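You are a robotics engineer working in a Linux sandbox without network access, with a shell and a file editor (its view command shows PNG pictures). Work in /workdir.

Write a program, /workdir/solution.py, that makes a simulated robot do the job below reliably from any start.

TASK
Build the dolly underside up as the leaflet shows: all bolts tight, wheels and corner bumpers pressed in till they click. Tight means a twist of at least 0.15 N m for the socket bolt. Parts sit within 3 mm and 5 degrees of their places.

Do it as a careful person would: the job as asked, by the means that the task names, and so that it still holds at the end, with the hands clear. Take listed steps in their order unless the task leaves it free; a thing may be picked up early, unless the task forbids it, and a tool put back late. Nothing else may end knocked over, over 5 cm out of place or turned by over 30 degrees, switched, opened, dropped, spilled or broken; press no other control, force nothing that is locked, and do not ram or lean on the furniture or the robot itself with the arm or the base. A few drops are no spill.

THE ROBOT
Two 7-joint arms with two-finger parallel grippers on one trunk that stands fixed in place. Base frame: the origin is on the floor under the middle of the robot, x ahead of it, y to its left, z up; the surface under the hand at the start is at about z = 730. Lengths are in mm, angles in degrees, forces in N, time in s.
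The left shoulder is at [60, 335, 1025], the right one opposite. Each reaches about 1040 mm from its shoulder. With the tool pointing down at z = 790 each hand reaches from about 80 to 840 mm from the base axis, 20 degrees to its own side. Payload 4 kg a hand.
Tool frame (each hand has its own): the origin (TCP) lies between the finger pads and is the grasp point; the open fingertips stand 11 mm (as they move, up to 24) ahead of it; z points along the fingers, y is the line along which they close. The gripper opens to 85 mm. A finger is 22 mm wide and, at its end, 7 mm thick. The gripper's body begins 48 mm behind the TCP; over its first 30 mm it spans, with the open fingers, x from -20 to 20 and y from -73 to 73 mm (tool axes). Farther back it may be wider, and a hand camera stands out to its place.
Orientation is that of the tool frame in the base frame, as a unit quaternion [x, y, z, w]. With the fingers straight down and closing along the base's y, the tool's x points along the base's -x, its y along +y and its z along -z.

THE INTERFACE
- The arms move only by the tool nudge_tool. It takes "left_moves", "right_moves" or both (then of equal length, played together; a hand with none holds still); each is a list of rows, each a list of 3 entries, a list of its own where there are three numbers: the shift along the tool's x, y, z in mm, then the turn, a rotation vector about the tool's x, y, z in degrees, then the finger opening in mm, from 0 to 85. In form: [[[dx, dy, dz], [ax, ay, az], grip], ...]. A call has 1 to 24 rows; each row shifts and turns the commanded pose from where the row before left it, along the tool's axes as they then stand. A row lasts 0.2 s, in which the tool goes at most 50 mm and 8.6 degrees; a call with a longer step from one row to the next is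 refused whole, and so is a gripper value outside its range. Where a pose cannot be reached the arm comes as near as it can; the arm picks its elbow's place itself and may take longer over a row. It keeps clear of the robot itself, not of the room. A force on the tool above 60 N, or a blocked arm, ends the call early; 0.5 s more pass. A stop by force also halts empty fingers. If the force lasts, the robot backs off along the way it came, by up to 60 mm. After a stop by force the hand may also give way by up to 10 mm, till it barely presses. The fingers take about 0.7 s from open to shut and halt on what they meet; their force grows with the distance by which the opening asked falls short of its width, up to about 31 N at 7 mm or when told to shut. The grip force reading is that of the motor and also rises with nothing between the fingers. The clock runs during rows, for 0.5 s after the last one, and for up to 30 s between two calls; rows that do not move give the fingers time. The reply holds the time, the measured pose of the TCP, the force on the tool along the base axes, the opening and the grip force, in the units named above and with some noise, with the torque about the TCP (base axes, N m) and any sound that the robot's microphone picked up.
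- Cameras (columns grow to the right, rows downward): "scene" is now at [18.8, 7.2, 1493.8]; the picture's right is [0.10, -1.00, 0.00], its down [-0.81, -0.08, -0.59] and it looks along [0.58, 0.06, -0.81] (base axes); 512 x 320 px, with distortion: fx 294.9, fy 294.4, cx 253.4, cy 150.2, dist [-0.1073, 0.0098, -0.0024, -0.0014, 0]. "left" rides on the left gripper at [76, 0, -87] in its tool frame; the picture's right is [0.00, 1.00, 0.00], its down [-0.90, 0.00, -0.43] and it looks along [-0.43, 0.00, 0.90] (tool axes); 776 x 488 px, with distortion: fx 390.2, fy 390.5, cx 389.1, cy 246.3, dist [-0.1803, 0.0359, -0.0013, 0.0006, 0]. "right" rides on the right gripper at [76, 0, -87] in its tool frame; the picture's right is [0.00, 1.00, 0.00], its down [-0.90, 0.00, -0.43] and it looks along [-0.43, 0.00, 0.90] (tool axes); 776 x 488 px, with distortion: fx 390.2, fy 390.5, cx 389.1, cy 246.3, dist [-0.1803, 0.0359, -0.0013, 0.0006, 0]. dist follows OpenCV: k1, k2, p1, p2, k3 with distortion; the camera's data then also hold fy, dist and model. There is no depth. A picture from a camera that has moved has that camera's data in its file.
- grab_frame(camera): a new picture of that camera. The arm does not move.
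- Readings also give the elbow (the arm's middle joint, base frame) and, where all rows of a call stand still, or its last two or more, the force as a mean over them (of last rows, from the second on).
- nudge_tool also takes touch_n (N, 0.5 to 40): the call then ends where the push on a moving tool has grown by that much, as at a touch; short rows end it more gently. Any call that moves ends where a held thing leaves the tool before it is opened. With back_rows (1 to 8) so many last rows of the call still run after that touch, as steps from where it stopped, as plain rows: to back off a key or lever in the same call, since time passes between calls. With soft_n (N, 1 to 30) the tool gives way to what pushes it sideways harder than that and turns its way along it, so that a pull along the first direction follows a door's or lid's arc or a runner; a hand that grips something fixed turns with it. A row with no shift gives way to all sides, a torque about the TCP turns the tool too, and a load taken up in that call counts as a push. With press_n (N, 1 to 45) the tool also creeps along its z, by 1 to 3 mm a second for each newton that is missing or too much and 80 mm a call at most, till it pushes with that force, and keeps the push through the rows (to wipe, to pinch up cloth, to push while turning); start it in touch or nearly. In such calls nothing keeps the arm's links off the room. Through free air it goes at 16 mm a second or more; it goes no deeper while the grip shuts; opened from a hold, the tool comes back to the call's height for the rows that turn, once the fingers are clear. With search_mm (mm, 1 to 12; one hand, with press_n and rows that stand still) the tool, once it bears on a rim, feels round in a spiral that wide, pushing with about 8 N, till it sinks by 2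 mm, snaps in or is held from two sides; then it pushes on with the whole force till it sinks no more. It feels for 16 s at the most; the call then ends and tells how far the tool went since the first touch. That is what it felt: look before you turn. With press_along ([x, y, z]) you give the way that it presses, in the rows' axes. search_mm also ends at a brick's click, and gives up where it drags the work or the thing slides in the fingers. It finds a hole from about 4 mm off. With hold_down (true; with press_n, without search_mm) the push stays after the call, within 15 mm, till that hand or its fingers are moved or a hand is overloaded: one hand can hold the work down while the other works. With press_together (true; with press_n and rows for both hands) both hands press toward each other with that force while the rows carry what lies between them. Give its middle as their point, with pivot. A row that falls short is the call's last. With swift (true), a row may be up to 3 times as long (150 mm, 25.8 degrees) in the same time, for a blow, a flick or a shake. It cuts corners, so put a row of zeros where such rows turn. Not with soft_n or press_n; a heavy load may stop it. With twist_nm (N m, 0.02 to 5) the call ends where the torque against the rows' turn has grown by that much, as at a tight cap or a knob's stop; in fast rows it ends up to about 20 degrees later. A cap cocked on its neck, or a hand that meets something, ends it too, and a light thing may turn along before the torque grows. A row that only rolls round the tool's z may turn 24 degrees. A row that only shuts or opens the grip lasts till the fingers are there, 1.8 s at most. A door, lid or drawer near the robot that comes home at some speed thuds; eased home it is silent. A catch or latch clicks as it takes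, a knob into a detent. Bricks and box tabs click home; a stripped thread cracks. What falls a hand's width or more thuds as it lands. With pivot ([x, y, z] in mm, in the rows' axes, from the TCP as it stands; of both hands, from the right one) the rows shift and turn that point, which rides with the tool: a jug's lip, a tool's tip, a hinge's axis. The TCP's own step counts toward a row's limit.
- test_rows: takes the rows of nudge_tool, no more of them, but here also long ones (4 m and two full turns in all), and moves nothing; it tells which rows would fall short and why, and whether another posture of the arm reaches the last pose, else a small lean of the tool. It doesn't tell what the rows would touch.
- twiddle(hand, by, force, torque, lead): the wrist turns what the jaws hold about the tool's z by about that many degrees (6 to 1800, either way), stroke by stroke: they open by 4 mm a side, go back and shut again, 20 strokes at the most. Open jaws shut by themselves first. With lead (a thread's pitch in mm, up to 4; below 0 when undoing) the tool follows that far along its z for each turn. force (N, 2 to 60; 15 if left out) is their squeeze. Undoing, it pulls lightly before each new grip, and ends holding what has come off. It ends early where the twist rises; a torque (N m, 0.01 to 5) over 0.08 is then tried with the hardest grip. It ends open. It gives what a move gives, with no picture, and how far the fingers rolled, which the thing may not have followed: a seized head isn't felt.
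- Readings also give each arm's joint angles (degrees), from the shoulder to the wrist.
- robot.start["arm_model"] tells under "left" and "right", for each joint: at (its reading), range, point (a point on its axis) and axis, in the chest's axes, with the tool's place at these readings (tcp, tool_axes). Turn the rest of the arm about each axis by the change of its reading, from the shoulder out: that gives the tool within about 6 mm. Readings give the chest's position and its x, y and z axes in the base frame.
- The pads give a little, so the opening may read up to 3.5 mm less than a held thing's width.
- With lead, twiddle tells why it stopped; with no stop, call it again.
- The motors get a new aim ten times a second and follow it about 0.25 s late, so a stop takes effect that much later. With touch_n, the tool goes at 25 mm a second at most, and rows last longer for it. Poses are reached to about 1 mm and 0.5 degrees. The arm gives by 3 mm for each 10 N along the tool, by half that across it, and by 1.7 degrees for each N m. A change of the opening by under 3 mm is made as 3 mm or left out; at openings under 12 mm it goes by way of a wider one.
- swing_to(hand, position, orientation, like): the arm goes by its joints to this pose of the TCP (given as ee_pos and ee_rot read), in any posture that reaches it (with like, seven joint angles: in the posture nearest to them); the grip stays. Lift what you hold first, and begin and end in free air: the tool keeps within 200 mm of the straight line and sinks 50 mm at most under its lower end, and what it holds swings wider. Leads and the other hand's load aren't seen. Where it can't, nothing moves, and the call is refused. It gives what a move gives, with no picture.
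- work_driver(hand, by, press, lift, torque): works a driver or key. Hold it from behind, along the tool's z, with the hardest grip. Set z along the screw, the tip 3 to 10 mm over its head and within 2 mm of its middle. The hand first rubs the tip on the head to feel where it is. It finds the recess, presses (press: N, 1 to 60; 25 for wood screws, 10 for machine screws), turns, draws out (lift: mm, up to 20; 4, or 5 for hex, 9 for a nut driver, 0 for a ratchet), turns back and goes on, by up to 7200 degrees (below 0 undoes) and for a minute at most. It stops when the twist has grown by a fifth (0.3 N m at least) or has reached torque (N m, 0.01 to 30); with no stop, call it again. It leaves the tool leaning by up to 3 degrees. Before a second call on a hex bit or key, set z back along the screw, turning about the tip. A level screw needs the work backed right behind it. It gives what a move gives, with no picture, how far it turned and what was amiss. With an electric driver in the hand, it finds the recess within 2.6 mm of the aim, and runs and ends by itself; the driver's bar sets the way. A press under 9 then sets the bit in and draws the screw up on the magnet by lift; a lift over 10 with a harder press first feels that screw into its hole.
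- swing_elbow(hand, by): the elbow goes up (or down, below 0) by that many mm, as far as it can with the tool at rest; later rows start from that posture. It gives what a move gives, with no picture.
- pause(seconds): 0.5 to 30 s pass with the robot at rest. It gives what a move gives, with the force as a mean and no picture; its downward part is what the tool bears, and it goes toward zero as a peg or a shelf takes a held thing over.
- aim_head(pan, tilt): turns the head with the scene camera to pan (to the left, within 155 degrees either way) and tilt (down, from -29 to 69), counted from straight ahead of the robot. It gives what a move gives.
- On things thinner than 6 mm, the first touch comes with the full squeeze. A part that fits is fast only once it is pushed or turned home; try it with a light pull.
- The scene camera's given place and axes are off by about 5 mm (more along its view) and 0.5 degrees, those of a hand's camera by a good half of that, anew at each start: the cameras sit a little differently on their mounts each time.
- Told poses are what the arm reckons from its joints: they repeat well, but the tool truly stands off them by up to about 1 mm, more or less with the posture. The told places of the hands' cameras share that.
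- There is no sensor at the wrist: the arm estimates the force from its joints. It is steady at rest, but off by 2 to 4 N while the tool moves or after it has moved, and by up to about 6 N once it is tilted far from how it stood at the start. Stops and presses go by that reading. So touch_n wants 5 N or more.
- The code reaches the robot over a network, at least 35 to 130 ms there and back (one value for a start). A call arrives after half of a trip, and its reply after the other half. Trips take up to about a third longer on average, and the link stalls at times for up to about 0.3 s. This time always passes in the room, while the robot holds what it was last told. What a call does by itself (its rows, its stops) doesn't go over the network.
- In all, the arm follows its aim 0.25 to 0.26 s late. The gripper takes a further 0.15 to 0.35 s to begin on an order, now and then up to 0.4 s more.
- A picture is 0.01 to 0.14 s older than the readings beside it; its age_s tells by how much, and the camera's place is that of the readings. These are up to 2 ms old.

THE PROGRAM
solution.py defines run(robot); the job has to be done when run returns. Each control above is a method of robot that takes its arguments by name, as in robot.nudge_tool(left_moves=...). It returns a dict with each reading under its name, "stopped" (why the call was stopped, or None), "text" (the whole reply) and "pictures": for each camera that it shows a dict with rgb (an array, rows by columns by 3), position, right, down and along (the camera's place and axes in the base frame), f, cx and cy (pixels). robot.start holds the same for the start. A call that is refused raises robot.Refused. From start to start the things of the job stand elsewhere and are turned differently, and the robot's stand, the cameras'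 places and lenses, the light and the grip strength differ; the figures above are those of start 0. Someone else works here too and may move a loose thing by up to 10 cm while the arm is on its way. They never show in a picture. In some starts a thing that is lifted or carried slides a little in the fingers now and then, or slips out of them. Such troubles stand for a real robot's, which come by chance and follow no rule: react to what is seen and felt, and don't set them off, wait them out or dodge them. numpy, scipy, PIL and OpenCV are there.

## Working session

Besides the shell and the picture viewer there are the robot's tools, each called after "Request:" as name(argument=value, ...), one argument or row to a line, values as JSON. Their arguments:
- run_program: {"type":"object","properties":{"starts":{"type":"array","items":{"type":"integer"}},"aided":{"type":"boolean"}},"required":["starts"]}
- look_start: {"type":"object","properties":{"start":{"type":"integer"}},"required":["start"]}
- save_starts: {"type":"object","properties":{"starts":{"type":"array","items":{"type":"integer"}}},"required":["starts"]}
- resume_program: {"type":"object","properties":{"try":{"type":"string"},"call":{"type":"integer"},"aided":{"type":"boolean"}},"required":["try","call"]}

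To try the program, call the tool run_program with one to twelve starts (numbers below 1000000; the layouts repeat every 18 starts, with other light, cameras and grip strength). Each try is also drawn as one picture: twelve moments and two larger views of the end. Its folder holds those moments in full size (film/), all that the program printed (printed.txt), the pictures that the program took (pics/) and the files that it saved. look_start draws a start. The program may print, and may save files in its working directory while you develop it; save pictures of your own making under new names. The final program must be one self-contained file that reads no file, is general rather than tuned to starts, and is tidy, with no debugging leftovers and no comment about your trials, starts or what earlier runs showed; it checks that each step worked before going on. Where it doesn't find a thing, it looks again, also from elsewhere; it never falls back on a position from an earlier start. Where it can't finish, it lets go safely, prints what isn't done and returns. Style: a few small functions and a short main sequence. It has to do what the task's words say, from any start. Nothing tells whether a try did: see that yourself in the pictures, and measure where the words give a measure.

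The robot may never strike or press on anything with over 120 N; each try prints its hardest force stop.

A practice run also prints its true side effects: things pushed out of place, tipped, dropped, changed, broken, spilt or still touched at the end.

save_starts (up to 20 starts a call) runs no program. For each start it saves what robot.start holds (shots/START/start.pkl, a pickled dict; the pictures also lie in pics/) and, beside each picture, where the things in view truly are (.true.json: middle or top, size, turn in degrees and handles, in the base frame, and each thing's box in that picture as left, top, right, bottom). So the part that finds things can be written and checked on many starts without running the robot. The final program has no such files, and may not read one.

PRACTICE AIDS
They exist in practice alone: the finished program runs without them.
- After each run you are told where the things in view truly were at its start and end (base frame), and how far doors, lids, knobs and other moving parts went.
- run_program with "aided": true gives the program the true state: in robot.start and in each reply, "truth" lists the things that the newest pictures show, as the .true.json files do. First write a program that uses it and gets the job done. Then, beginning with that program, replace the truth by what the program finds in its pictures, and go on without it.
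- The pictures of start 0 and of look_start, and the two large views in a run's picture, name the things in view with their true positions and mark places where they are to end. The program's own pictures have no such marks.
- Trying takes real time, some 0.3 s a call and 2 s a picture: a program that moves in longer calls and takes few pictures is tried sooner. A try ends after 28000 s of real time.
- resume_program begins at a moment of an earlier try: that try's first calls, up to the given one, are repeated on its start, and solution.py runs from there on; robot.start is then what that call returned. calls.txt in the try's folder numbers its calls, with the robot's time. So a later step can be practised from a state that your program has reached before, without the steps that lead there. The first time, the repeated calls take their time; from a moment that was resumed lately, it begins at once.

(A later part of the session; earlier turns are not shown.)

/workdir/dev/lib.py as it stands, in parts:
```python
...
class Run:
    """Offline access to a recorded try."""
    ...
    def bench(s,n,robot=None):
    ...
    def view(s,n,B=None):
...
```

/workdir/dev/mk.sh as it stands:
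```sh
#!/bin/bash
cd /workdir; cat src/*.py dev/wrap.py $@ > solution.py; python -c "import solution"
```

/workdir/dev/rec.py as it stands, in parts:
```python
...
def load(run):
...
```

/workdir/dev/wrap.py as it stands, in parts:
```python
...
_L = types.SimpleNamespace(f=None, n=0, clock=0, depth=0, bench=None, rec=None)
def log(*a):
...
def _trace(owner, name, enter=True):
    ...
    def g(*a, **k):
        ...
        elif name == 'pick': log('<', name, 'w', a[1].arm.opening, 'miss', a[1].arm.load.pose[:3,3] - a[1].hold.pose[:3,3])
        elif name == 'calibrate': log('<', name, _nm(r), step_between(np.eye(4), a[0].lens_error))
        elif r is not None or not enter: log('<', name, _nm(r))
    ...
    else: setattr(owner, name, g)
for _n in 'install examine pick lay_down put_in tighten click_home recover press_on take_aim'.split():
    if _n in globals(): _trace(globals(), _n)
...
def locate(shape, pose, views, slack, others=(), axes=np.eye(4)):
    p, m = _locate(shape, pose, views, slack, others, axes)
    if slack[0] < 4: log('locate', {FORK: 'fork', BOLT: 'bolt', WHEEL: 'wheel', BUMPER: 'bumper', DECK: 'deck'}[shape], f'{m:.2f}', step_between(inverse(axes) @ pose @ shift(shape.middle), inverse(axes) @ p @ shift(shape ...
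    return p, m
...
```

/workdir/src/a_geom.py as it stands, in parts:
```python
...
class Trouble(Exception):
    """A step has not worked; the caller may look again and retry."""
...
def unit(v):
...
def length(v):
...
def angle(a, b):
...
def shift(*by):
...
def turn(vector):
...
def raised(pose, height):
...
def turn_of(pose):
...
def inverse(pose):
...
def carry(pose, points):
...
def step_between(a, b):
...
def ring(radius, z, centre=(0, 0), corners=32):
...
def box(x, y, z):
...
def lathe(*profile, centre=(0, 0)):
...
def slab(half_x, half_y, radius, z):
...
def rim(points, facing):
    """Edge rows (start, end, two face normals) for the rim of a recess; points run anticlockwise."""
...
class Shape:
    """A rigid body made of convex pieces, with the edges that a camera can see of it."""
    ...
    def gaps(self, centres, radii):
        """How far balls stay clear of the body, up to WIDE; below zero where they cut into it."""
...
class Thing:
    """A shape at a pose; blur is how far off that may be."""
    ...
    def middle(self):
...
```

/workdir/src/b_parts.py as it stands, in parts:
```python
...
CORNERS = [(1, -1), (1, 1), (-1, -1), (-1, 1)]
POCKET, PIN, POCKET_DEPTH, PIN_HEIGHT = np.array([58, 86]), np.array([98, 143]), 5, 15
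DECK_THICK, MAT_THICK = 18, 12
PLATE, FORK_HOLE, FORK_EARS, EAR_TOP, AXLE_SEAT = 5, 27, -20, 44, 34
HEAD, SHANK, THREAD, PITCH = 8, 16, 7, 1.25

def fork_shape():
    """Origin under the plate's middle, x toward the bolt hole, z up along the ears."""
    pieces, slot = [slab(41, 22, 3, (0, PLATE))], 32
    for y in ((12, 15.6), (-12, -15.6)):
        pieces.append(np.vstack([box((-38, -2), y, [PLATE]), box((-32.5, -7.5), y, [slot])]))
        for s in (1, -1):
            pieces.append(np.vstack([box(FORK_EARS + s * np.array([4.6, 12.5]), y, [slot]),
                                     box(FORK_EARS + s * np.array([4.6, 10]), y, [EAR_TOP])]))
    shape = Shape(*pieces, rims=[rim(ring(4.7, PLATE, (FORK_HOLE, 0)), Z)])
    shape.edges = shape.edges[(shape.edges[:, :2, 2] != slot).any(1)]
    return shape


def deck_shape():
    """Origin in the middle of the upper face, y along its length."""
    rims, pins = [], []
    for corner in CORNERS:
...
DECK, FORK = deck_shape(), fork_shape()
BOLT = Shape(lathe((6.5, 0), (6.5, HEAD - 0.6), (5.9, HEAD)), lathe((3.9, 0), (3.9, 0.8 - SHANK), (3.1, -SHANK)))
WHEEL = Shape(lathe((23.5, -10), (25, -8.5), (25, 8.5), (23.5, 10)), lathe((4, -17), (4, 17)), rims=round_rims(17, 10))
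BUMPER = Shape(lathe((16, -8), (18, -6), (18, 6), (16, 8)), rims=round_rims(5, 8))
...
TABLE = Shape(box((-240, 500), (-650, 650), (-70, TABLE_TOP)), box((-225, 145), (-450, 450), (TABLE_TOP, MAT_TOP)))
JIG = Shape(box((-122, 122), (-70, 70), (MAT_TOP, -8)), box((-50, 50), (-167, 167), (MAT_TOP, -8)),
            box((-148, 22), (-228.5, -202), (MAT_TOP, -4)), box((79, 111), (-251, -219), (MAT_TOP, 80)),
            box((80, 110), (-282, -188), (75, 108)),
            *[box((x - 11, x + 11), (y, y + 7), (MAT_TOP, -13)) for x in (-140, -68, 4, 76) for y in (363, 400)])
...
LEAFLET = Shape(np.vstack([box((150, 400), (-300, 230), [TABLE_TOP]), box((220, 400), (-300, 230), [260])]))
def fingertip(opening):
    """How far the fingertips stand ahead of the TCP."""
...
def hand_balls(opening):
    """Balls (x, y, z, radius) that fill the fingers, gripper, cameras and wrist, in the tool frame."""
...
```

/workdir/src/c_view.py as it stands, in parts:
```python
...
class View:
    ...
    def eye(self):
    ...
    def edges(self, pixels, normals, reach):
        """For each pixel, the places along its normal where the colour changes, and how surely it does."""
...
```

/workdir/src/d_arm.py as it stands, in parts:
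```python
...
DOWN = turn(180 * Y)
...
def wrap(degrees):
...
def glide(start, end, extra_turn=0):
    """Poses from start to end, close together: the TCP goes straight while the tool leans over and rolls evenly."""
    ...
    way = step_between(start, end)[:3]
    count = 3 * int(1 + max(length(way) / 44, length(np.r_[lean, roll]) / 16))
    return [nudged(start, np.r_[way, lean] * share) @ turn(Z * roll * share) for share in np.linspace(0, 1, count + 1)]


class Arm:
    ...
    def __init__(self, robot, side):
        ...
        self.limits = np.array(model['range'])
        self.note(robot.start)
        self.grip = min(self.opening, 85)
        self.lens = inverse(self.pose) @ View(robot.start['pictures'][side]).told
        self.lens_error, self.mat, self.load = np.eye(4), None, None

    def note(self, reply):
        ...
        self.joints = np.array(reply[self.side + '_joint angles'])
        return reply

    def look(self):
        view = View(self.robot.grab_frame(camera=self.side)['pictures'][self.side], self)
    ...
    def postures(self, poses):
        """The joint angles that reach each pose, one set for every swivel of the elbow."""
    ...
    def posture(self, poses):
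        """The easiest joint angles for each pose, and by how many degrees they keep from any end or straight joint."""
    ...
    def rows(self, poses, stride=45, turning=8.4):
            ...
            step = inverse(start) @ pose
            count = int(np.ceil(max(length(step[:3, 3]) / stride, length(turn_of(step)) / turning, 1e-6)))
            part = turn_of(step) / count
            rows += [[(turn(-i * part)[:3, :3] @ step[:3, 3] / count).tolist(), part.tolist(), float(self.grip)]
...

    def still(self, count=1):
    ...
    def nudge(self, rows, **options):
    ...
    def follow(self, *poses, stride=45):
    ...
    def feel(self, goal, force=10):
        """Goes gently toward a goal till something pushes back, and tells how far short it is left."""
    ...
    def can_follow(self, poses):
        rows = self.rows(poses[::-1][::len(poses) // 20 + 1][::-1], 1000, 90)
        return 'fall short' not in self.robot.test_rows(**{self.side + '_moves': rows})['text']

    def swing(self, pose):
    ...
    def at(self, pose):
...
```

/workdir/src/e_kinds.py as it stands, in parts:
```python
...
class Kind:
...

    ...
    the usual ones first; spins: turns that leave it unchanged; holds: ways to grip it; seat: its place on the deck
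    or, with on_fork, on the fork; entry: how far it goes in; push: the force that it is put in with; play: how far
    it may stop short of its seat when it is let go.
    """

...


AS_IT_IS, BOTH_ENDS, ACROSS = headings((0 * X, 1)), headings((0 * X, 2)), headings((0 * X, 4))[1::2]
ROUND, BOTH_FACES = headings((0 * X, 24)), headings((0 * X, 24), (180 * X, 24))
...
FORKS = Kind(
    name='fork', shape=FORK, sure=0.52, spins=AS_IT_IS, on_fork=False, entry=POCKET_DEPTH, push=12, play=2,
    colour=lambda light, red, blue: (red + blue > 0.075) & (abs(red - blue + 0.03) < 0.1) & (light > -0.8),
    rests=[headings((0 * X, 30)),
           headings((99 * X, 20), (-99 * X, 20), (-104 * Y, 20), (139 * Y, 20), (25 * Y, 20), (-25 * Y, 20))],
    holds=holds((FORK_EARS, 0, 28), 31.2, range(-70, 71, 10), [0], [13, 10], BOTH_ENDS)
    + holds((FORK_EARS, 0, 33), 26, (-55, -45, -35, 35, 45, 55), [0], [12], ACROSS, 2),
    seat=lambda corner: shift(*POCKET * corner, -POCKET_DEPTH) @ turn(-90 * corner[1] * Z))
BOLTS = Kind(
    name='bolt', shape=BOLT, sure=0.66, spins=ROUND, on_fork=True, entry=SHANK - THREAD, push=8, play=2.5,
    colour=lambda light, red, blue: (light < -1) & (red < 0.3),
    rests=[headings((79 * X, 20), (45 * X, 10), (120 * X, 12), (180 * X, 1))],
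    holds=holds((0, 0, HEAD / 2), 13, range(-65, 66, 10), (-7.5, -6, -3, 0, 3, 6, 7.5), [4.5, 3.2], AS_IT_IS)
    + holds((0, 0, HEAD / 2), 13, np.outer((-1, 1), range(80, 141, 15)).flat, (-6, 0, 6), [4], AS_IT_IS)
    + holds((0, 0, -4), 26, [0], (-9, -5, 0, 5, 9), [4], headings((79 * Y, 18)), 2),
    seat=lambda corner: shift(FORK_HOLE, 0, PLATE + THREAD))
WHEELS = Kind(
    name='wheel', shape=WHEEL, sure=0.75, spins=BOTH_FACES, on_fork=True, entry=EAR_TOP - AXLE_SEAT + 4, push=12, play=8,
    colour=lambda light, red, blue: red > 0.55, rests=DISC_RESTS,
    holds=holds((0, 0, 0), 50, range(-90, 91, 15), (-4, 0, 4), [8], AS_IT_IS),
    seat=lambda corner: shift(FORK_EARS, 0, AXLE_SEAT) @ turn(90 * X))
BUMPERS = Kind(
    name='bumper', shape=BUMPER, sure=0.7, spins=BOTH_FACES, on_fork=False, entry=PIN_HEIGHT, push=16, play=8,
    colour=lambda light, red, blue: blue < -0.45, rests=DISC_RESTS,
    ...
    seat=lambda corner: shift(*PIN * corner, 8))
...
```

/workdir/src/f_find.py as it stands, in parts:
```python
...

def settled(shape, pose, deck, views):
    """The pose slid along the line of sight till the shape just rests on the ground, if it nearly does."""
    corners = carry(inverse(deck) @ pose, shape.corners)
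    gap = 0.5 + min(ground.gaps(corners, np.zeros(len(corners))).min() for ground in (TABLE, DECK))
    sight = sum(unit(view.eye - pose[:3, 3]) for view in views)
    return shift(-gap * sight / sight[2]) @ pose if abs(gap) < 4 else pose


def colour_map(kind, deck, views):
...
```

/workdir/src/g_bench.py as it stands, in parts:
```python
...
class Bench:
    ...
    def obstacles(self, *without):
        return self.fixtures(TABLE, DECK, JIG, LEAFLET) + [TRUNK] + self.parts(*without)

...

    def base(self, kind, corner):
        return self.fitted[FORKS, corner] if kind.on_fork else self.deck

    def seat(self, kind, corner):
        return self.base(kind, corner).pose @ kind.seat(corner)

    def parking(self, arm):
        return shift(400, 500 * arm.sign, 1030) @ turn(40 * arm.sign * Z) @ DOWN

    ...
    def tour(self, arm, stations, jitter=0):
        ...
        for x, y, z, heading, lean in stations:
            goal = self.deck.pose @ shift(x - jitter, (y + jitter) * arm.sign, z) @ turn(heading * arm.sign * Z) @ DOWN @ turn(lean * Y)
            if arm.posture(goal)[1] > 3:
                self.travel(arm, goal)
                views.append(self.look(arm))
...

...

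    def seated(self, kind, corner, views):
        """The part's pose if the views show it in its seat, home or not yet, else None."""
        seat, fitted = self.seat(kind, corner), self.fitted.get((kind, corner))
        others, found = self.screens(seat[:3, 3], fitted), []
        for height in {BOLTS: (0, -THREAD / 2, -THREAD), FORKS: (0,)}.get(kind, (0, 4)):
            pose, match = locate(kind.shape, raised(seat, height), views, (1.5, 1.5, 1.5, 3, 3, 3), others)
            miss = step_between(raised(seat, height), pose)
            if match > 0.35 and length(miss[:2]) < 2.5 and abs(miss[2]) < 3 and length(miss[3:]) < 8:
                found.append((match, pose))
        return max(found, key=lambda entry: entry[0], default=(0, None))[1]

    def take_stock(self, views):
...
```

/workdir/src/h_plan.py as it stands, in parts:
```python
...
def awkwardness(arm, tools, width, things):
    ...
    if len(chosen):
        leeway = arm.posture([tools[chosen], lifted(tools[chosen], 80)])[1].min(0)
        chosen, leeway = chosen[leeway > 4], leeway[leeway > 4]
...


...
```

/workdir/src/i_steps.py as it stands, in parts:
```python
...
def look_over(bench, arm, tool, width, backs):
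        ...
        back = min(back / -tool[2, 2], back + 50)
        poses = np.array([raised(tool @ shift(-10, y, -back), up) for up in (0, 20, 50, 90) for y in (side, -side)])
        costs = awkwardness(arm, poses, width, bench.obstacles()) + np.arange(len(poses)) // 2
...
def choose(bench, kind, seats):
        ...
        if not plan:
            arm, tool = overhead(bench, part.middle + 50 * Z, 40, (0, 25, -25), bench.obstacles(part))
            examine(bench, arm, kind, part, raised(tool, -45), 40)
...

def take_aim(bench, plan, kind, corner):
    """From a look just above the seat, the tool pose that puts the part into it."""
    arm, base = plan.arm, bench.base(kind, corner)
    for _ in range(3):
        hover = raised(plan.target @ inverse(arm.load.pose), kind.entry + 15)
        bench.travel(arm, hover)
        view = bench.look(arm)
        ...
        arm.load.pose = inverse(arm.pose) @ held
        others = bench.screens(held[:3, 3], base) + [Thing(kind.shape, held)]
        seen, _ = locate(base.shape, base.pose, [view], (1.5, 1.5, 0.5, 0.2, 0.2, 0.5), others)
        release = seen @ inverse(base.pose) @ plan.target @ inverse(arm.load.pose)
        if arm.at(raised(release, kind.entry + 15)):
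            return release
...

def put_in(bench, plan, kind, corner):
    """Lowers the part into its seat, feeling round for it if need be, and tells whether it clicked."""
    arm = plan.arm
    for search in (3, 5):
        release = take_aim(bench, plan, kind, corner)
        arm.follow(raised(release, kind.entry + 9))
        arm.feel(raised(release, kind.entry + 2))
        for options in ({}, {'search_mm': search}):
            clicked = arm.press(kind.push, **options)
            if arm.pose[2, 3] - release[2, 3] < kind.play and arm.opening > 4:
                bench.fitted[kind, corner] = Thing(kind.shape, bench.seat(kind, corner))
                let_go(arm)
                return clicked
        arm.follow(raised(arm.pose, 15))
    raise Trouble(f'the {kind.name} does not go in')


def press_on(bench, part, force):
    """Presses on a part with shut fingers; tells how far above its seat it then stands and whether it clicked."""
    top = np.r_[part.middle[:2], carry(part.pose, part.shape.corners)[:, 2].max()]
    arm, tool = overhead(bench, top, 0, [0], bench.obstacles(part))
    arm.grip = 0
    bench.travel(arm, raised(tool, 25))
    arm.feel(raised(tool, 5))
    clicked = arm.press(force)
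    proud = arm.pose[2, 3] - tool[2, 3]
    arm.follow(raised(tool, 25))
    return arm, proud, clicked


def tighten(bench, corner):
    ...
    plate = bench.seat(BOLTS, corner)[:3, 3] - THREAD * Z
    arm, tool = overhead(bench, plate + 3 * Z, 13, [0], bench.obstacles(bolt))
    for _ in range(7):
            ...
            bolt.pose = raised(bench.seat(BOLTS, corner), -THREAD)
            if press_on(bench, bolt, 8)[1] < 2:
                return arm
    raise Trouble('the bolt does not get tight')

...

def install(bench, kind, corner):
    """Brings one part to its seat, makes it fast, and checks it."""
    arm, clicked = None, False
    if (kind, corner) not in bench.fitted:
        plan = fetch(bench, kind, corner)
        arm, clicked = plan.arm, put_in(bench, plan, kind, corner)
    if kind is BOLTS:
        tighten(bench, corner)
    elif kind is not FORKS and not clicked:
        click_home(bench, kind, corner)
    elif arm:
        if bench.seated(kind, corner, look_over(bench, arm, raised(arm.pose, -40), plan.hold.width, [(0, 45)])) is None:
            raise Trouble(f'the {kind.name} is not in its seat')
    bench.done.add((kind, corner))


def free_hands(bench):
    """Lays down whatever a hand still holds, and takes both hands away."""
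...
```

```bash
cd /workdir && cat > dev/ed.py <<'E'
import re
def sub(f,a,b):
    f='/workdir/src/'+f; import glob; f=glob.glob(f+'*')[0]
    s=open(f).read(); assert s.count(a)==1,(f,a,s.count(a)); open(f,'w').write(s.replace(a,b))
def redef(f,name,new):
    """replace a top-level function or a method"""
    import glob; f=glob.glob('/workdir/src/'+f+'*')[0]; s=open(f).read()
    m=re.search(r'^( *)def '+name+r'\(',s,re.M); assert m,name
    ind=len(m[1]); e=re.search(r'\n+(?= {0,%d}\S)|\n*\Z'%ind,s[m.end():])
    open(f,'w').write(s[:m.start()]+new.strip('\n')+s[m.end()+e.start():])
E
python - <<'E'
exec(open('/workdir/dev/ed.py').read())
sub('b',"5, 27, -20, 44, 34","5, 27, -19, 44, 34")
redef('b','fork_shape','''
def fork_shape():
    """Origin under the plate's middle, x toward the bolt hole, z up along the ears."""
    def level(xs, ys, z):
        return box(FORK_EARS + np.array(xs), ys, [z])

    pieces, slot = [slab(40.6, 21.8, 2.7, (0, PLATE))], 30
    for ys in ((11.7, 15.4), (-11.7, -15.4)):
        pieces.append(np.vstack([level((-18.8, 18.8), ys, PLATE), level((-13.8, 13.8), ys, slot)]))
        for s in (1, -1):
            pieces.append(np.vstack([level((4.5 * s, 13.8 * s), ys, slot), level([4.5 * s], ys, EAR_TOP - 3),
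                                     level((6 * s, 11 * s), ys, EAR_TOP)]))
    shape = Shape(*pieces, rims=[rim(ring(4.6, PLATE, (FORK_HOLE, 0)), Z)])
    shape.edges = shape.edges[(shape.edges[:, :2, 2] != slot).any(1)]
    return shape
''')
sub('b',"lathe((23.5, -10), (25, -8.5), (25, 8.5), (23.5, 10)), lathe((4, -17), (4, 17))","lathe((23, -10), (25, -8.2), (25, 8.2), (23, 10)), lathe((3.8, -16.3), (3.8, 16.3))")
sub('b',"lathe((3.9, 0), (3.9, 0.8 - SHANK), (3.1, -SHANK))","lathe((3.9, 0), (3.9, 1 - SHANK), (2.9, -SHANK))")
redef('f','settled','''
def settled(shape, pose, deck, views):
    """The pose slid along the line of sight till the shape just rests on the mat or table, if it nearly does."""
    corners = carry(inverse(deck) @ pose, shape.corners)
    gap = 0.2 + TABLE.gaps(corners, np.zeros(len(corners))).min()
    sight = sum(unit(view.eye - pose[:3, 3]) for view in views)
    return shift(-gap * sight / sight[2]) @ pose if -4 < gap < (0 if shape is WHEEL else 3) else pose
''')
# arm
sub('d',"self.lens_error, self.mat, self.load = np.eye(4), None, None","self.lens_error, self.mat, self.load = np.eye(4), None, None")
sub('d',"""        self.note(robot.start)
""","""        self.clicks = 0
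        self.note(robot.start)
""")
sub('d',"""        return reply

    def look""","""        self.clicks += any(sound in reply['text'] for sound in ('snap', 'click'))
        return reply

    def look""")
redef('d','press','''
    def press(self, force, *way, **options):
        """Presses straight down, sliding along the way if one is given."""
        rows = self.rows(way) + self.still(4)
        self.nudge(self.still(20 - len(rows)) + rows, press_n=force, press_along=(-self.pose[2, :3]).tolist(), **options)
''')
redef('d','route','''
    def in_reach(self, pose):
        """The pose, drawn toward the shoulder if the elbow would be nearly straight there."""
        wrist = pose[:3, 3] - self.links[2] * pose[:3, 2] - self.shoulder
        excess = length(wrist[:2]) - np.sqrt(max((self.links[:2].sum() - 12) ** 2 - wrist[2] ** 2, 0))
        return shift(-max(excess, 0) * unit(wrist * (1, 1, 0))) @ pose

    def route(self, goal, height, farthest):
        """Three legs at a height: back to x = farthest, across with the roll that the wrist has room for, and out."""
        start, end = (raised(pose, height - pose[2, 3]) for pose in (self.pose, goal))
        first, last = (shift(min(farthest - pose[0, 3], 0) * X) @ pose for pose in (start, end))
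        rolls = self.postures(glide(first, last))[:, 0, 6]
        missing = self.posture(goal)[0][6] - self.joints[6] - wrap(np.diff(rolls)).sum()
        legs = glide(start, first), glide(first, last, 360 * self.sign * round(missing / 360)), glide(last, end)
        return [[self.in_reach(pose) for pose in leg] for leg in legs]
''')
sub('d',"count = 3 * int(1 + max(length(way) / 44, length(np.r_[lean, roll]) / 16))","count = 3 * int(0.999 + max(length(way) / 44, length(np.r_[lean, roll]) / 16))")
sub('d',"count = int(np.ceil(max(length(step[:3, 3]) / stride, length(turn_of(step)) / turning, 1e-6)))\n            part = turn_of(step) / count",
        "count = int(0.999 + max(length(step[:3, 3]) / stride, length(turn_of(step)) / turning))\n            part = turn_of(step) / max(count, 1)")
sub('d',"rows = self.rows(poses[::-1][::len(poses) // 20 + 1][::-1], 1000, 90)","rows = self.rows(poses[::-1][::len(poses) // 20 + 1][::-1], 1000, 90) + self.still()")
# kinds
sub('e',"""    or, with on_fork, on the fork; entry: how far it goes in; push: the force that it is put in with; play: how far
    it may stop short of its seat when it is let go.""","""    at a corner; entry: how far it goes in; push: the force that it is put in with; play: how far it may stop short
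    of its seat when it is let go; stands: ways it may stand at its seat; tilt: how far it may lean there.""")
sub('e',"spins=AS_IT_IS, on_fork=False, entry=POCKET_DEPTH, push=12, play=2,","spins=AS_IT_IS, entry=POCKET_DEPTH, push=10, play=2.5, tilt=2.2,\n    stands=[np.eye(4)] + [shift(2.5 * Z) @ turn(lean) for lean in (6.5 * X, -6.5 * X, 3.5 * Y, -3.5 * Y)] + [shift(5 * Z)],")
sub('e',"31.2, range(-70","31, range(-70")
sub('e',"33), 26, (-55","33), 27, (-55")
sub('e',"spins=ROUND, on_fork=True, entry=SHANK - THREAD, push=8, play=2.5,","spins=ROUND, entry=SHANK - THREAD, push=8, play=2.5, tilt=8,\n    stands=[shift(-depth * Z) for depth in (0, THREAD / 2, THREAD)],")
sub('e',"seat=lambda corner: shift(FORK_HOLE","seat=lambda corner: FORKS.seat(corner) @ shift(FORK_HOLE")
sub('e',"on_fork=True, entry=EAR_TOP - AXLE_SEAT + 4, push=12, play=8,","entry=EAR_TOP - AXLE_SEAT + 24, push=10, play=8, tilt=8,\n    stands=[np.eye(4), shift(4 * Y)],")
sub('e',"seat=lambda corner: shift(FORK_EARS","seat=lambda corner: FORKS.seat(corner) @ shift(FORK_EARS")
sub('e',"on_fork=False, entry=PIN_HEIGHT, push=16, play=8,","entry=PIN_HEIGHT, push=16, play=8, tilt=8,\n    stands=[np.eye(4), shift(4 * Z)],")
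# bench
sub('g','''    def base(self, kind, corner):
        return self.fitted[FORKS, corner] if kind.on_fork else self.deck

''','')
sub('g',"return self.base(kind, corner).pose @ kind.seat(corner)","return self.deck.pose @ kind.seat(corner)")
sub('g',"return self.fixtures(TABLE, DECK, JIG, LEAFLET) + [TRUNK]","return self.fixtures(TABLE, LEAFLET, DECK, JIG) + [TRUNK]")
redef('g','move','''
    def free_route(self, arm, goal, near):
        """The route that keeps best clear of everything while it stays low and direct."""
        balls = hand_balls(max(arm.grip, arm.opening))
        if arm.load:
            dots = arm.load.shape.balls
            balls = np.vstack([balls, np.c_[carry(arm.load.pose, dots[:, :3]), dots[:, 3]]])
        table, leaflet, *things = self.obstacles(*near)
        best = np.inf, None
        for detour, rise, back in sorted((rise / 20 + back / 50, rise, back) for rise in range(0, 200, 15) for back in (0, 130)):
            if detour < best[0]:
                legs = arm.route(goal, max(arm.pose[2, 3], goal[2, 3]) + rise, self.deck.pose[0, 3] + 20 if back else np.inf)
                flaw = detour + sum(max(wanted - room(sum(legs, []), balls, group).min(), 0)
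                                    for group, wanted in (([table] + things, 10), ([leaflet], 10), (near, 4)))
                best = min(best, (flaw, legs), key=lambda entry: entry[0])
        return [pose for leg in best[1] for pose in leg[::3]] + [goal]

    def move(self, arm, goal, *near):
        """Goes by a free route, or high up by the joints where the arm can't follow that."""
        route = self.free_route(arm, goal, near)
        if arm.can_follow(route):
            arm.follow(*route)
        if not arm.at(goal):
            deck = self.deck.pose
            back, _, out = arm.route(goal, max(arm.pose[2, 3], goal[2, 3], deck[2, 3] + 200), deck[0, 3] - 20)
            arm.follow(*back[::3])
            arm.swing(out[0])
            arm.follow(*out[::3], goal)
''')
sub('g',"""@ DOWN @ turn(lean * Y)
""","""@ DOWN @ turn(lean * Y)
            goal = arm.in_reach(goal)
""")
redef('g','seated','''
    def seated(self, kind, corner, views):
        """The part's pose if the views show it in its seat, home or not yet, else None."""
        seat = self.seat(kind, corner)
        others = self.screens(seat[:3, 3], self.fitted.get((kind, corner))) + [Thing(DECK, self.deck.pose, -1)]
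        pose, match = max((locate(kind.shape, seat @ stand, views, (2, 2, 2, 3, 3, 3), others) for stand in kind.stands),
                          key=lambda entry: entry[1])
        miss = step_between(seat, pose)
        if match > 0.35 and length(miss[:2]) < 3.5 and miss[2] < kind.play and angle(seat[:3, 2], pose[:3, 2]) < kind.tilt:
            return pose
''')
# plan
sub('h',"lifted(tools[chosen], 80)","lifted(tools[chosen], 20)")
redef('h','overhead','''
def overhead(bench, point, opening, things, fuss):
    """The arm and tool pose that best bring the fingertips onto a point; fuss is the cost of each degree of lean."""
    leans, options = np.repeat((0, 2, 3, 4, 5, 6, 8, 12, 16, 22, 30), len(ROUND)), []
    for arm in bench.arms:
        outward = [turn(lean * unit(np.cross(point - arm.shoulder, Z))) @ roll for lean, roll in zip(leans, itertools.cycle(ROUND))]
        tools = shift(point) @ outward @ DOWN @ shift(-fingertip(opening) * Z)
        tools[:, 2, 3] += 11 * np.sin(np.radians(leans))
        costs = awkwardness(arm, tools, opening, things) + fuss * leans + length((tools - arm.pose)[:, :3, :3].reshape(-1, 9)) / 5
        options.append((costs.min() + 0.5 * arm.at(bench.parking(arm)), arm, tools[costs.argmin()]))
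    cost, arm, tool = min(options, key=lambda option: option[0])
    if not np.isfinite(cost):
        raise Trouble('no hand can get over that place')
    return arm, tool
''')
# steps
sub('i',"[raised(tool @ shift(-10, y, -back), up) for up","[arm.in_reach(raised(tool @ shift(-10, y, -back), up)) for up")
sub('i',"overhead(bench, part.middle + 50 * Z, 40, (0, 25, -25), bench.obstacles(part))","overhead(bench, part.middle + 50 * Z, 40, bench.obstacles(part), 0)")
sub('i',"arm, base = plan.arm, bench.base(kind, corner)","arm, deck = plan.arm, bench.deck.pose")
sub('i',"def take_aim(bench, plan, kind, corner):","def take_aim(bench, plan, kind):")
sub('i',"kind.entry + 15)\n        bench","kind.entry + 12)\n        bench")
sub('i',"""        others = bench.screens(held[:3, 3], base) + [Thing(kind.shape, held)]
        seen, _ = locate(base.shape, base.pose, [view], (1.5, 1.5, 0.5, 0.2, 0.2, 0.5), others)
        release = seen @ inverse(base.pose) @ plan.target @ inverse(arm.load.pose)
        if arm.at(raised(release, kind.entry + 15)):""","""        others = [Thing(thing.shape, thing.pose, 0) for thing in bench.screens(held[:3, 3])] + [Thing(kind.shape, held)]
        seen, _ = locate(DECK, deck, [view], (1.5, 1.5, 0.5, 0.2, 0.2, 0.3), others)
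        release = seen @ inverse(deck) @ plan.target @ inverse(arm.load.pose)
        if arm.at(raised(release, kind.entry + 12)):""")
redef('i','put_in','''
def put_in(bench, plan, kind, corner):
    """Lowers the part into its seat, feeling round for it if need be."""
    arm = plan.arm
    for search in (3, 5):
        release = take_aim(bench, plan, kind)
        arm.follow(raised(release, kind.entry + 8))
        arm.feel(raised(release, kind.entry + 2))
        for options in ({}, {'search_mm': search}):
            arm.press(kind.push, **options)
            if kind is FORKS:
                arm.press(kind.push, *[shift(point) @ arm.pose for point in ring(2.5, 0, corners=12)], arm.pose)
            if arm.pose[2, 3] - release[2, 3] < kind.play and arm.opening > 4:
                bench.fitted[kind, corner] = Thing(kind.shape, bench.seat(kind, corner))
                return let_go(arm)
        arm.follow(raised(arm.pose, 15))
    raise Trouble(f'the {kind.name} does not go in')
''')
redef('i','press_on','''
def press_on(bench, part, force):
    """Presses on a part with shut fingers, and tells how far above its place it then stands."""
    top = np.r_[part.middle[:2], carry(part.pose, part.shape.corners)[:, 2].max()]
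    arm, tool = overhead(bench, top, 0, bench.obstacles(part), 0.3)
    arm.grip = 0
    bench.travel(arm, raised(tool, 25))
    arm.feel(raised(tool, 5))
    arm.press(force)
    proud = arm.pose[2, 3] - tool[2, 3]
    arm.follow(raised(tool, 25))
    return proud
''')
sub('i',"overhead(bench, plate + 3 * Z, 13, [0], bench.obstacles(bolt))","overhead(bench, plate + 3 * Z, 13, bench.obstacles(bolt), 3)")
sub('i',"""            if press_on(bench, bolt, 8)[1] < 2:
                return arm
""","""            if press_on(bench, bolt, 8) < 2:
                return
""")
redef('i','click_home','''
def click_home(bench, kind, corner, clicks):
    """Presses a part till it is heard to click, or stands at its place under the hardest push."""
    for force in (SNAP, 45):
        if bench.clicks() > clicks:
            return
        proud = press_on(bench, bench.fitted[kind, corner], force)
    if bench.clicks() == clicks and abs(proud) > 2.5:
        raise Trouble(f'the {kind.name} does not click home')
''')
redef('i','install','''
def install(bench, kind, corner):
    """Brings one part to its seat, makes it fast, and checks it."""
    clicks = bench.clicks()
    if (kind, corner) not in bench.fitted:
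        plan = fetch(bench, kind, corner)
        clicks = bench.clicks()
        put_in(bench, plan, kind, corner)
        views = look_over(bench, plan.arm, raised(plan.arm.pose, -40), plan.hold.width, [(0, 45), (45, 70)])
        if bench.seated(kind, corner, views) is None:
            raise Trouble(f'the {kind.name} is not in its seat')
    if kind is BOLTS:
        tighten(bench, corner)
    elif kind is not FORKS:
        click_home(bench, kind, corner, clicks)
    bench.done.add((kind, corner))
''')
sub('g',"""    def parking(self, arm):""","""    def clicks(self):
        return sum(arm.clicks for arm in self.arms)

    def parking(self, arm):""")
E
sed -i "s/if slack\[0\] < 4: log/if slack[0] in (1.5, 2.5): log/" dev/wrap.py
python - <<'E'
s=open('/workdir/dev/wrap.py').read()
s=s.replace("""    if slack[0] in (1.5, 2.5): log""","""    if slack[0] == 2: _L.fits = getattr(_L, 'fits', []) + [(m, p)]
    if slack[0] in (1.5, 2.5): log""")
s=s.replace("""        elif name == 'calibrate'""","""        elif name == 'seated':
            m, p = max(_L.fits, key=lambda e: e[0]); log('< seated', a[1].name, r is not None, len(a[3]), f'{m:.2f}', step_between(a[0].seat(a[1], a[2]), p), ' '.join(f'{m:.2f}' for m, _ in _L.fits)); _L.fits = []
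        elif name == 'calibrate'""")
open('/workdir/dev/wrap.py','w').write(s)
E
dev/mk.sh; python - <<'E'
exec(open('/workdir/dev/lib.py').read())
for run,n,c in [('014_start2',163,(1,1)),('014_start2',234,(-1,1)),('014_start1',103,(1,1)),('014_start1',149,(-1,1)),('014_start1',80,(1,-1)),('014_start1',126,(-1,-1)),('014_start2',80,(1,-1)),('014_start2',186,(-1,-1)),('014_start0',133,(-1,-1)),('014_start3',154,(-1,1))]:
    r=Run(run); B=r.bench(n-1); v=r.view(n,B); seat=B.seat(FORKS,c)
    F=[locate(FORK,seat@s,[v],(2,2,2,3,3,3),[Thing(DECK,B.deck.pose,-1)]) for s in FORKS.stands]; p,m=max(F,key=lambda e:e[1])
    print(run,n,np.array([f[1] for f in F]),step_between(seat,p),B.seated(FORKS,c,[v]) is not None)
E
```

```text
014_start2 163 [0.57 0.34 0.73 0.73 0.55 0.69] [ 1.43  0.98  3.15  3.29  0.04 -0.33] False
014_start2 234 [0.78 0.45 0.5  0.78 0.64 0.69] [ 1.27 -0.59  0.67 -0.16  0.06 -0.16] True
014_start1 103 [0.71 0.45 0.81 0.71 0.72 0.72] [ 1.63  2.14  2.65  3.39  0.1  -0.44] False
014_start1 149 [0.58 0.37 0.73 0.59 0.55 0.54] [ 2.31 -0.6   0.15 -0.01  0.1  -0.28] True
014_start1 80 [0.79 0.79 0.37 0.79 0.79 0.79] [ 0.72 -1.07 -0.2  -0.37  0.22 -0.32] True
014_start1 126 [0.8  0.47 0.44 0.8  0.8  0.8 ] [ 1.18 -0.72 -0.04 -0.12  0.23  0.03] True
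014_start2 80 [0.76 0.76 0.44 0.76 0.76 0.76] [ 1.08 -0.5   0.61 -0.32  0.01  0.12] True
014_start2 186 [0.63 0.44 0.37 0.6  0.59 0.59] [ 0.96 -0.46  0.14  0.44  0.08 -0.17] True
014_start0 133 [0.64 0.41 0.42 0.61 0.59 0.59] [ 0.46 -1.94  1.38 -0.52  0.37  0.15] True
014_start3 154 [0.74 0.42 0.51 0.66 0.74 0.74] [ 0.32  0.72  0.96 -0.11  0.33  0.21] True
```

```bash
cd /workdir && python - <<'E'
exec(open('/workdir/dev/ed.py').read())
sub('i',"""        views = look_over(bench, plan.arm, raised(plan.arm.pose, -40), plan.hold.width, [(0, 45), (45, 70)])
        if bench.seated(kind, corner, views) is None:
            raise Trouble(f'the {kind.name} is not in its seat')
""","""        if kind is not BOLTS and bench.clicks() == clicks:
            views = look_over(bench, plan.arm, raised(plan.arm.pose, -40), plan.hold.width, [(0, 45), (45, 70)])
            if bench.seated(kind, corner, views) is None:
                raise Trouble(f'the {kind.name} is not in its seat')
""")
E
cat > dev/t11.py <<'E'
# dry run of the motion code against a fake robot that goes exactly where told
exec(open('/workdir/dev/lib.py').read())
r=Run('014_start1'); B=r.bench(230)
for c in CORNERS:
    for k,h,o,f in ((BOLTS,-4,13,3),(WHEELS,25,0,.3),(BUMPERS,8,0,.3)):
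        t=time.time(); a,T=overhead(B,B.seat(k,c)[:3,3]+h*Z,o,B.obstacles(B.fitted.get((k,c))),f); t1=time.time()
        route=B.free_route(a,raised(T,25),()); print(c,k.name,a.side,T[:3,3],round(angle(T[:3,2],-Z)),a.posture(T)[1].round(),len(route),max(p[2,3] for p in route).round(),min(p[0,3] for p in route).round(),round(t1-t,2),round(time.time()-t1,2)); a.pose=raised(T,25); a.joints=a.posture(a.pose)[0]
E
python dev/t11.py && dev/mk.sh
```

```text
(1, -1) bolt left [741.03  42.03 788.05] 4 8.0 14 945.0 708.0 0.17 0.01
(1, -1) wheel left [738.18  -2.39 839.95] 12 22.0 10 865.0 729.0 0.07 0.01
(1, -1) bumper left [774.73 -38.4  802.6 ] 22 27.0 6 895.0 738.0 0.08 0.01
(1, 1) bolt left [742.39 159.36 787.22] 0 19.0 9 888.0 739.0 0.18 0.04
(1, 1) wheel left [742.31 205.38 837.97] 0 21.0 6 863.0 742.0 0.09 0.01
(1, 1) bumper left [779.75 243.74 800.96] 6 24.0 7 863.0 742.0 0.14 0.01
(-1, -1) bolt left [626.59  41.16 787.32] 0 47.0 10 826.0 627.0 0.3 0.01
(-1, -1) wheel left [626.66  -4.81 838.17] 0 36.0 6 863.0 627.0 0.14 0.01
(-1, -1) bumper left [586.04 -42.41 800.57] 2 47.0 6 863.0 586.0 0.25 0.01
(-1, 1) bolt left [626.39 159.16 787.2 ] 0 56.0 9 826.0 586.0 0.24 0.01
(-1, 1) wheel left [626.31 205.19 837.95] 0 52.0 6 863.0 626.0 0.1 0.01
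(-1, 1) bumper left [585.42 243.24 800.28] 2 51.0 7 863.0 585.0 0.17 0.01
```

Request:
run_program(
  starts=[0,1,2,11,16,6],
)

```text
start 0: the program ran to its end; ended at 1068 s after 631 calls; force stops 0; side effects: none; picture: runs/015_start0/film.png
truly, at the start (base frame, mm): castor fork middle [415.0, 92.0, 764.0], turned 24.0 degrees; castor fork middle [373.0, 207.0, 764.0], turned -92.0 degrees; castor fork middle [680.0, 336.0, 764.0], turned -165.0 degrees; castor fork middle [773.0, 322.0, 752.0], turned 87.0 degrees; socket bolt middle [510.0, -406.0, 741.0], turned -141.0 degrees; castor wheel middle [692.0, 465.0, 759.0], turned 12.0 degrees; corner bumper middle [385.0, -217.0, 750.0], turned 158.0 degrees; socket bolt middle [503.0, -329.0, 747.0], turned 99.0 degrees; castor wheel middle [518.0, 484.0, 759.0], turned 113.0 degrees; corner bumper middle [382.0, -31.0, 750.0], turned -9.0 degrees; socket bolt middle [399.0, -311.0, 747.0], turned 3.0 degrees; castor wheel middle [449.0, 289.0, 759.0], turned 3.0 degrees; corner bumper middle [608.0, -296.0, 750.0], turned 159.0 degrees; socket bolt middle [443.0, -220.0, 747.0], turned 39.0 degrees; castor wheel middle [374.0, 294.0, 759.0], turned -54.0 degrees; corner bumper middle [394.0, -130.0, 750.0], turned 83.0 degrees
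truly, at the end (base frame, mm): castor fork middle [643.0, -36.0, 777.0], turned 89.0 degrees; castor fork middle [528.0, -36.0, 777.0], turned 90.0 degrees; castor fork middle [644.0, 136.0, 777.0], turned -90.0 degrees; castor fork middle [528.0, 136.0, 777.0], turned -90.0 degrees; socket bolt middle [510.0, -406.0, 741.0], turned -145.0 degrees; castor wheel middle [692.0, 465.0, 759.0], turned 12.0 degrees; corner bumper middle [385.0, -217.0, 750.0], turned 158.0 degrees; socket bolt middle [504.0, -329.0, 747.0], turned 99.0 degrees; castor wheel middle [518.0, 484.0, 759.0], turned 113.0 degrees; corner bumper middle [382.0, -31.0, 750.0], turned -9.0 degrees; socket bolt middle [399.0, -311.0, 747.0], turned 3.0 degrees; castor wheel middle [449.0, 289.0, 759.0], turned 3.0 degrees; corner bumper middle [608.0, -296.0, 750.0], turned 159.0 degrees; socket bolt middle [643.0, -9.0, 756.0], turned 78.0 degrees; castor wheel middle [374.0, 294.0, 759.0], turned -54.0 degrees; corner bumper middle [395.0, -134.0, 750.0], turned 84.0 degrees
fork at corner (1, 1): the fork is not where it was
bolt at corner (1, -1): the bolt keeps shifting in the hand
bolt at corner (1, 1): the bolt is not where it was
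bolt at corner (1, 1): the bolt is not where it was
bolt at corner (1, 1): the bolt is not where it was
bolt at corner (1, 1): the bolt is not where it was
bolt at corner (1, 1): the bolt is not where it was
bolt at corner (1, 1): the bolt is not where it was
Not done: bolt at corner (1, 1), bolt at corner (-1, -1), bolt at corner (-1, 1), wheel at corner (1, -1), wheel at corner (1, 1), wheel at corner (-1, -1), wheel at corner (-1, 1), bumper at corner (1, -1), bumper at corner (1, 1), bumper at corner (-1, -1), bumper at corner (-1, 1)
clock 1068 calls 631 cpu 152 real 1338

start 1: the program ran to its end; ended at 1906 s after 830 calls; force stops 0; side effects: none; picture: runs/015_start1/film.png
truly, at the start (base frame, mm): castor fork middle [500.0, 390.0, 764.0], turned -35.0 degrees; castor fork middle [483.0, 499.0, 764.0], turned -95.0 degrees; castor fork middle [857.0, 374.0, 752.0], turned -92.0 degrees; castor fork middle [716.0, 320.0, 764.0], turned -130.0 degrees; socket bolt middle [546.0, -202.0, 747.0], turned -22.0 degrees; castor wheel middle [469.0, 291.0, 759.0], turned -72.0 degrees; corner bumper middle [486.0, -67.0, 750.0], turned 117.0 degrees; socket bolt middle [493.0, 114.0, 747.0], turned 118.0 degrees; castor wheel middle [638.0, 523.0, 759.0], turned 49.0 degrees; corner bumper middle [647.0, -261.0, 750.0], turned 24.0 degrees; socket bolt middle [476.0, -225.0, 747.0], turned 69.0 degrees; castor wheel middle [530.0, 217.0, 759.0], turned 77.0 degrees; corner bumper middle [682.0, -328.0, 750.0], turned 178.0 degrees; socket bolt middle [511.0, 143.0, 747.0], turned -39.0 degrees; castor wheel middle [840.0, 524.0, 749.0], turned -156.0 degrees; corner bumper middle [486.0, -1.0, 750.0], turned 62.0 degrees
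truly, at the end (base frame, mm): castor fork middle [629.0, 14.0, 777.0], turned 90.0 degrees; castor fork middle [745.0, 185.0, 777.0], turned -90.0 degrees; castor fork middle [628.0, 185.0, 777.0], turned -90.0 degrees; castor fork middle [745.0, 13.0, 777.0], turned 90.0 degrees; socket bolt middle [744.0, 159.0, 756.0], turned -107.0 degrees; castor wheel middle [745.0, -6.0, 789.0], turned 90.0 degrees; corner bumper middle [784.0, 243.0, 768.0], turned 100.0 degrees; castor wheel middle [629.0, -5.0, 789.0], turned 90.0 degrees; corner bumper middle [588.0, 243.0, 768.0], turned -70.0 degrees; socket bolt middle [744.0, 41.0, 756.0], turned 103.0 degrees; castor wheel middle [745.0, 204.0, 789.0], turned -91.0 degrees; corner bumper middle [588.0, -43.0, 768.0], turned 101.0 degrees; socket bolt middle [628.0, 41.0, 756.0], turned 72.0 degrees; castor wheel middle [628.0, 204.0, 789.0], turned 90.0 degrees; corner bumper middle [784.0, -43.0, 768.0], turned 164.0 degrees
fork at corner (-1, 1): the fork is not in its seat
bolt at corner (1, -1): the bolt is not where it was
The dolly is built.
clock 1906 calls 830 cpu 128 real 2370

start 2: the program ran to its end; ended at 2339 s after 905 calls; force stops 0; side effects: none; picture: runs/015_start2/film.png
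truly, at the start (base frame, mm): castor fork middle [523.0, 422.0, 764.0], turned -118.0 degrees; castor fork middle [825.0, 530.0, 764.0], turned 111.0 degrees; castor fork middle [698.0, 366.0, 764.0], turned -96.0 degrees; castor fork middle [790.0, 335.0, 764.0], turned 31.0 degrees; socket bolt middle [545.0, 27.0, 747.0], turned 3.0 degrees; castor wheel middle [482.0, 198.0, 759.0], turned -37.0 degrees; corner bumper middle [508.0, -237.0, 750.0], turned -20.0 degrees; socket bolt middle [634.0, -140.0, 747.0], turned 100.0 degrees; castor wheel middle [722.0, 561.0, 749.0], turned 98.0 degrees; corner bumper middle [485.0, -70.0, 750.0], turned 148.0 degrees; socket bolt middle [532.0, -144.0, 747.0], turned 164.0 degrees; castor wheel middle [588.0, 328.0, 759.0], turned 72.0 degrees; corner bumper middle [607.0, -196.0, 750.0], turned -144.0 degrees; socket bolt middle [541.0, 157.0, 747.0], turned 75.0 degrees; castor wheel middle [548.0, 519.0, 759.0], turned -14.0 degrees; corner bumper middle [494.0, -295.0, 750.0], turned 10.0 degrees
truly, at the end (base frame, mm): castor fork middle [744.0, 186.0, 777.0], turned -90.0 degrees; castor fork middle [628.0, 186.0, 777.0], turned -90.0 degrees; castor fork middle [745.0, 13.0, 777.0], turned 90.0 degrees; castor fork middle [629.0, 13.0, 777.0], turned 90.0 degrees; castor wheel middle [744.0, 205.0, 789.0], turned 90.0 degrees; corner bumper middle [784.0, 243.0, 768.0], turned 41.0 degrees; socket bolt middle [628.0, 159.0, 756.0], turned 147.0 degrees; castor wheel middle [629.0, -6.0, 789.0], turned -92.0 degrees; corner bumper middle [784.0, -43.0, 768.0], turned -108.0 degrees; castor wheel middle [745.0, -6.0, 789.0], turned 90.0 degrees; corner bumper middle [588.0, -43.0, 768.0], turned 172.0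 degrees; castor wheel middle [628.0, 205.0, 789.0], turned -89.0 degrees; corner bumper middle [588.0, 243.0, 768.0], turned -3.0 degrees
bolt at corner (1, -1): the bolt does not get tight
The dolly is built.
clock 2339 calls 905 cpu 107 real 3097

start 11: the program ran to its end; ended at 2088 s after 941 calls; force stops 0; side effects: none; picture: runs/015_start11/film.png
truly, at the start (base frame, mm): castor fork middle [340.0, 366.0, 764.0], turned -90.0 degrees; castor fork middle [419.0, 384.0, 764.0], turned -77.0 degrees; castor fork middle [498.0, 366.0, 764.0], turned -96.0 degrees; castor fork middle [582.0, 400.0, 764.0], turned 138.0 degrees; socket bolt middle [347.0, 21.0, 747.0], turned 28.0 degrees; castor wheel middle [279.0, 257.0, 759.0], turned -21.0 degrees; corner bumper middle [342.0, -301.0, 750.0], turned -128.0 degrees; socket bolt middle [282.0, 86.0, 747.0], turned -108.0 degrees; castor wheel middle [335.0, 189.0, 759.0], turned 77.0 degrees; corner bumper middle [490.0, -266.0, 750.0], turned 156.0 degrees; socket bolt middle [311.0, -126.0, 747.0], turned 15.0 degrees; castor wheel middle [284.0, 474.0, 759.0], turned 120.0 degrees; corner bumper middle [296.0, -70.0, 750.0], turned -173.0 degrees; socket bolt middle [283.0, -284.0, 747.0], turned 62.0 degrees; castor wheel middle [454.0, 548.0, 759.0], turned -90.0 degrees; corner bumper middle [302.0, -180.0, 750.0], turned 179.0 degrees
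truly, at the end (base frame, mm): castor fork middle [428.0, 185.0, 777.0], turned -90.0 degrees; castor fork middle [428.0, 13.0, 777.0], turned 90.0 degrees; castor fork middle [544.0, 13.0, 777.0], turned 90.0 degrees; castor fork middle [545.0, 185.0, 777.0], turned -90.0 degrees; castor wheel middle [428.0, -6.0, 789.0], turned -90.0 degrees; corner bumper middle [388.0, 243.0, 768.0], turned -71.0 degrees; castor wheel middle [545.0, 204.0, 789.0], turned -90.0 degrees; corner bumper middle [388.0, -43.0, 768.0], turned 99.0 degrees; castor wheel middle [428.0, 204.0, 789.0], turned -90.0 degrees; corner bumper middle [584.0, 242.0, 768.0], turned 166.0 degrees; socket bolt middle [428.0, 159.0, 756.0], turned -22.0 degrees; castor wheel middle [544.0, -6.0, 789.0], turned 89.0 degrees; corner bumper middle [584.0, -44.0, 768.0], turned -104.0 degrees; hex key middle [580.0, -135.0, 805.0], turned -90.0 degrees
bolt at corner (1, 1): the part did not come up
bolt at corner (-1, 1): stopped in row 5 (right hand): the held thing left the tool; the commanded pose is now the measured one
wheel at corner (1, 1): the wheel is not in its seat
wheel at corner (-1, -1): stopped in row 9 (right hand): the held thing left the tool; the commanded pose is now the measured one
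The dolly is built.
clock 2088 calls 941 cpu 121 real 2728

start 16: the program ran to its end; ended at 1824 s after 807 calls; force stops 0; side effects: none; picture: runs/015_start16/film.png
truly, at the start (base frame, mm): castor fork middle [328.0, 342.0, 764.0], turned 38.0 degrees; castor fork middle [275.0, 171.0, 764.0], turned -87.0 degrees; castor fork middle [683.0, 426.0, 752.0], turned -19.0 degrees; castor fork middle [553.0, 401.0, 764.0], turned 97.0 degrees; socket bolt middle [318.0, -259.0, 747.0], turned 68.0 degrees; castor wheel middle [279.0, 517.0, 759.0], turned 81.0 degrees; corner bumper middle [353.0, -165.0, 750.0], turned -172.0 degrees; castor wheel middle [456.0, 560.0, 749.0], turned -168.0 degrees; corner bumper middle [313.0, -316.0, 750.0], turned -156.0 degrees; castor wheel middle [565.0, 486.0, 759.0], turned -142.0 degrees; corner bumper middle [540.0, -291.0, 750.0], turned -32.0 degrees; socket bolt middle [417.0, -315.0, 747.0], turned -4.0 degrees; castor wheel middle [320.0, 439.0, 759.0], turned -138.0 degrees; corner bumper middle [378.0, -234.0, 750.0], turned -75.0 degrees; hex key middle [580.0, -135.0, 805.0], turned -90.0 degrees; dolly deck middle [485.0, 100.0, 758.0], turned -90.0 degrees
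truly, at the end (base frame, mm): castor fork middle [428.0, 185.0, 777.0], turned -90.0 degrees; castor fork middle [428.0, 14.0, 777.0], turned 90.0 degrees; castor fork middle [544.0, 14.0, 777.0], turned 91.0 degrees; castor fork middle [543.0, 186.0, 777.0], turned -90.0 degrees; socket bolt middle [428.0, 41.0, 756.0], turned 112.0 degrees; castor wheel middle [428.0, -5.0, 789.0], turned 90.0 degrees; corner bumper middle [584.0, 243.0, 768.0], turned 127.0 degrees; castor wheel middle [428.0, 204.0, 789.0], turned 91.0 degrees; corner bumper middle [388.0, 243.0, 768.0], turned -4.0 degrees; castor wheel middle [544.0, -5.0, 789.0], turned -90.0 degrees; corner bumper middle [584.0, -43.0, 768.0], turned -105.0 degrees; socket bolt middle [428.0, 159.0, 756.0], turned -95.0 degrees; castor wheel middle [543.0, 205.0, 789.0], turned -90.0 degrees; corner bumper middle [388.0, -43.0, 768.0], turned 149.0 degrees; hex key middle [580.0, -135.0, 805.0], turned -90.0 degrees
fork at corner (-1, 1): stopped in row 5 (right hand): the held thing left the tool; the commanded pose is now the measured one
bumper at corner (1, -1): it found no way there; nothing moved
The dolly is built.
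clock 1824 calls 807 cpu 105 real 2367

start 6: the program ran to its end; ended at 1777 s after 779 calls; force stops 0; side effects: none; picture: runs/015_start6/film.png
truly, at the start (base frame, mm): castor fork middle [465.0, 247.0, 764.0], turned 43.0 degrees; castor fork middle [573.0, 266.0, 764.0], turned -82.0 degrees; castor fork middle [661.0, 241.0, 764.0], turned 98.0 degrees; castor fork middle [771.0, 291.0, 764.0], turned -72.0 degrees; socket bolt middle [467.0, -301.0, 747.0], turned -5.0 degrees; castor wheel middle [470.0, 417.0, 759.0], turned -141.0 degrees; corner bumper middle [469.0, -430.0, 750.0], turned 180.0 degrees; socket bolt middle [431.0, -216.0, 747.0], turned 9.0 degrees; castor wheel middle [700.0, 448.0, 759.0], turned -164.0 degrees; corner bumper middle [509.0, -294.0, 750.0], turned 77.0 degrees; socket bolt middle [406.0, -81.0, 742.0], turned 178.0 degrees; castor wheel middle [590.0, 373.0, 759.0], turned -1.0 degrees; corner bumper middle [622.0, -356.0, 750.0], turned 88.0 degrees; socket bolt middle [430.0, -158.0, 747.0], turned 49.0 degrees; castor wheel middle [606.0, 460.0, 749.0], turned -171.0 degrees; corner bumper middle [459.0, -70.0, 750.0], turned -81.0 degrees
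truly, at the end (base frame, mm): castor fork middle [694.0, -86.0, 777.0], turned 90.0 degrees; castor fork middle [694.0, 86.0, 777.0], turned -90.0 degrees; castor fork middle [578.0, -86.0, 777.0], turned 90.0 degrees; castor fork middle [579.0, 86.0, 777.0], turned -90.0 degrees; castor wheel middle [578.0, -105.0, 789.0], turned -90.0 degrees; corner bumper middle [538.0, 143.0, 768.0], turned -106.0 degrees; castor wheel middle [695.0, 105.0, 789.0], turned -90.0 degrees; corner bumper middle [538.0, -143.0, 768.0], turned 91.0 degrees; castor wheel middle [579.0, 105.0, 789.0], turned 90.0 degrees; corner bumper middle [734.0, -143.0, 768.0], turned 90.0 degrees; socket bolt middle [694.0, 59.0, 756.0], turned -148.0 degrees; castor wheel middle [694.0, -105.0, 789.0], turned -90.0 degrees; corner bumper middle [734.0, 143.0, 768.0], turned -50.0 degrees
bolt at corner (-1, 1): the bolt does not go in
The dolly is built.
clock 1777 calls 779 cpu 103 real 2392
```

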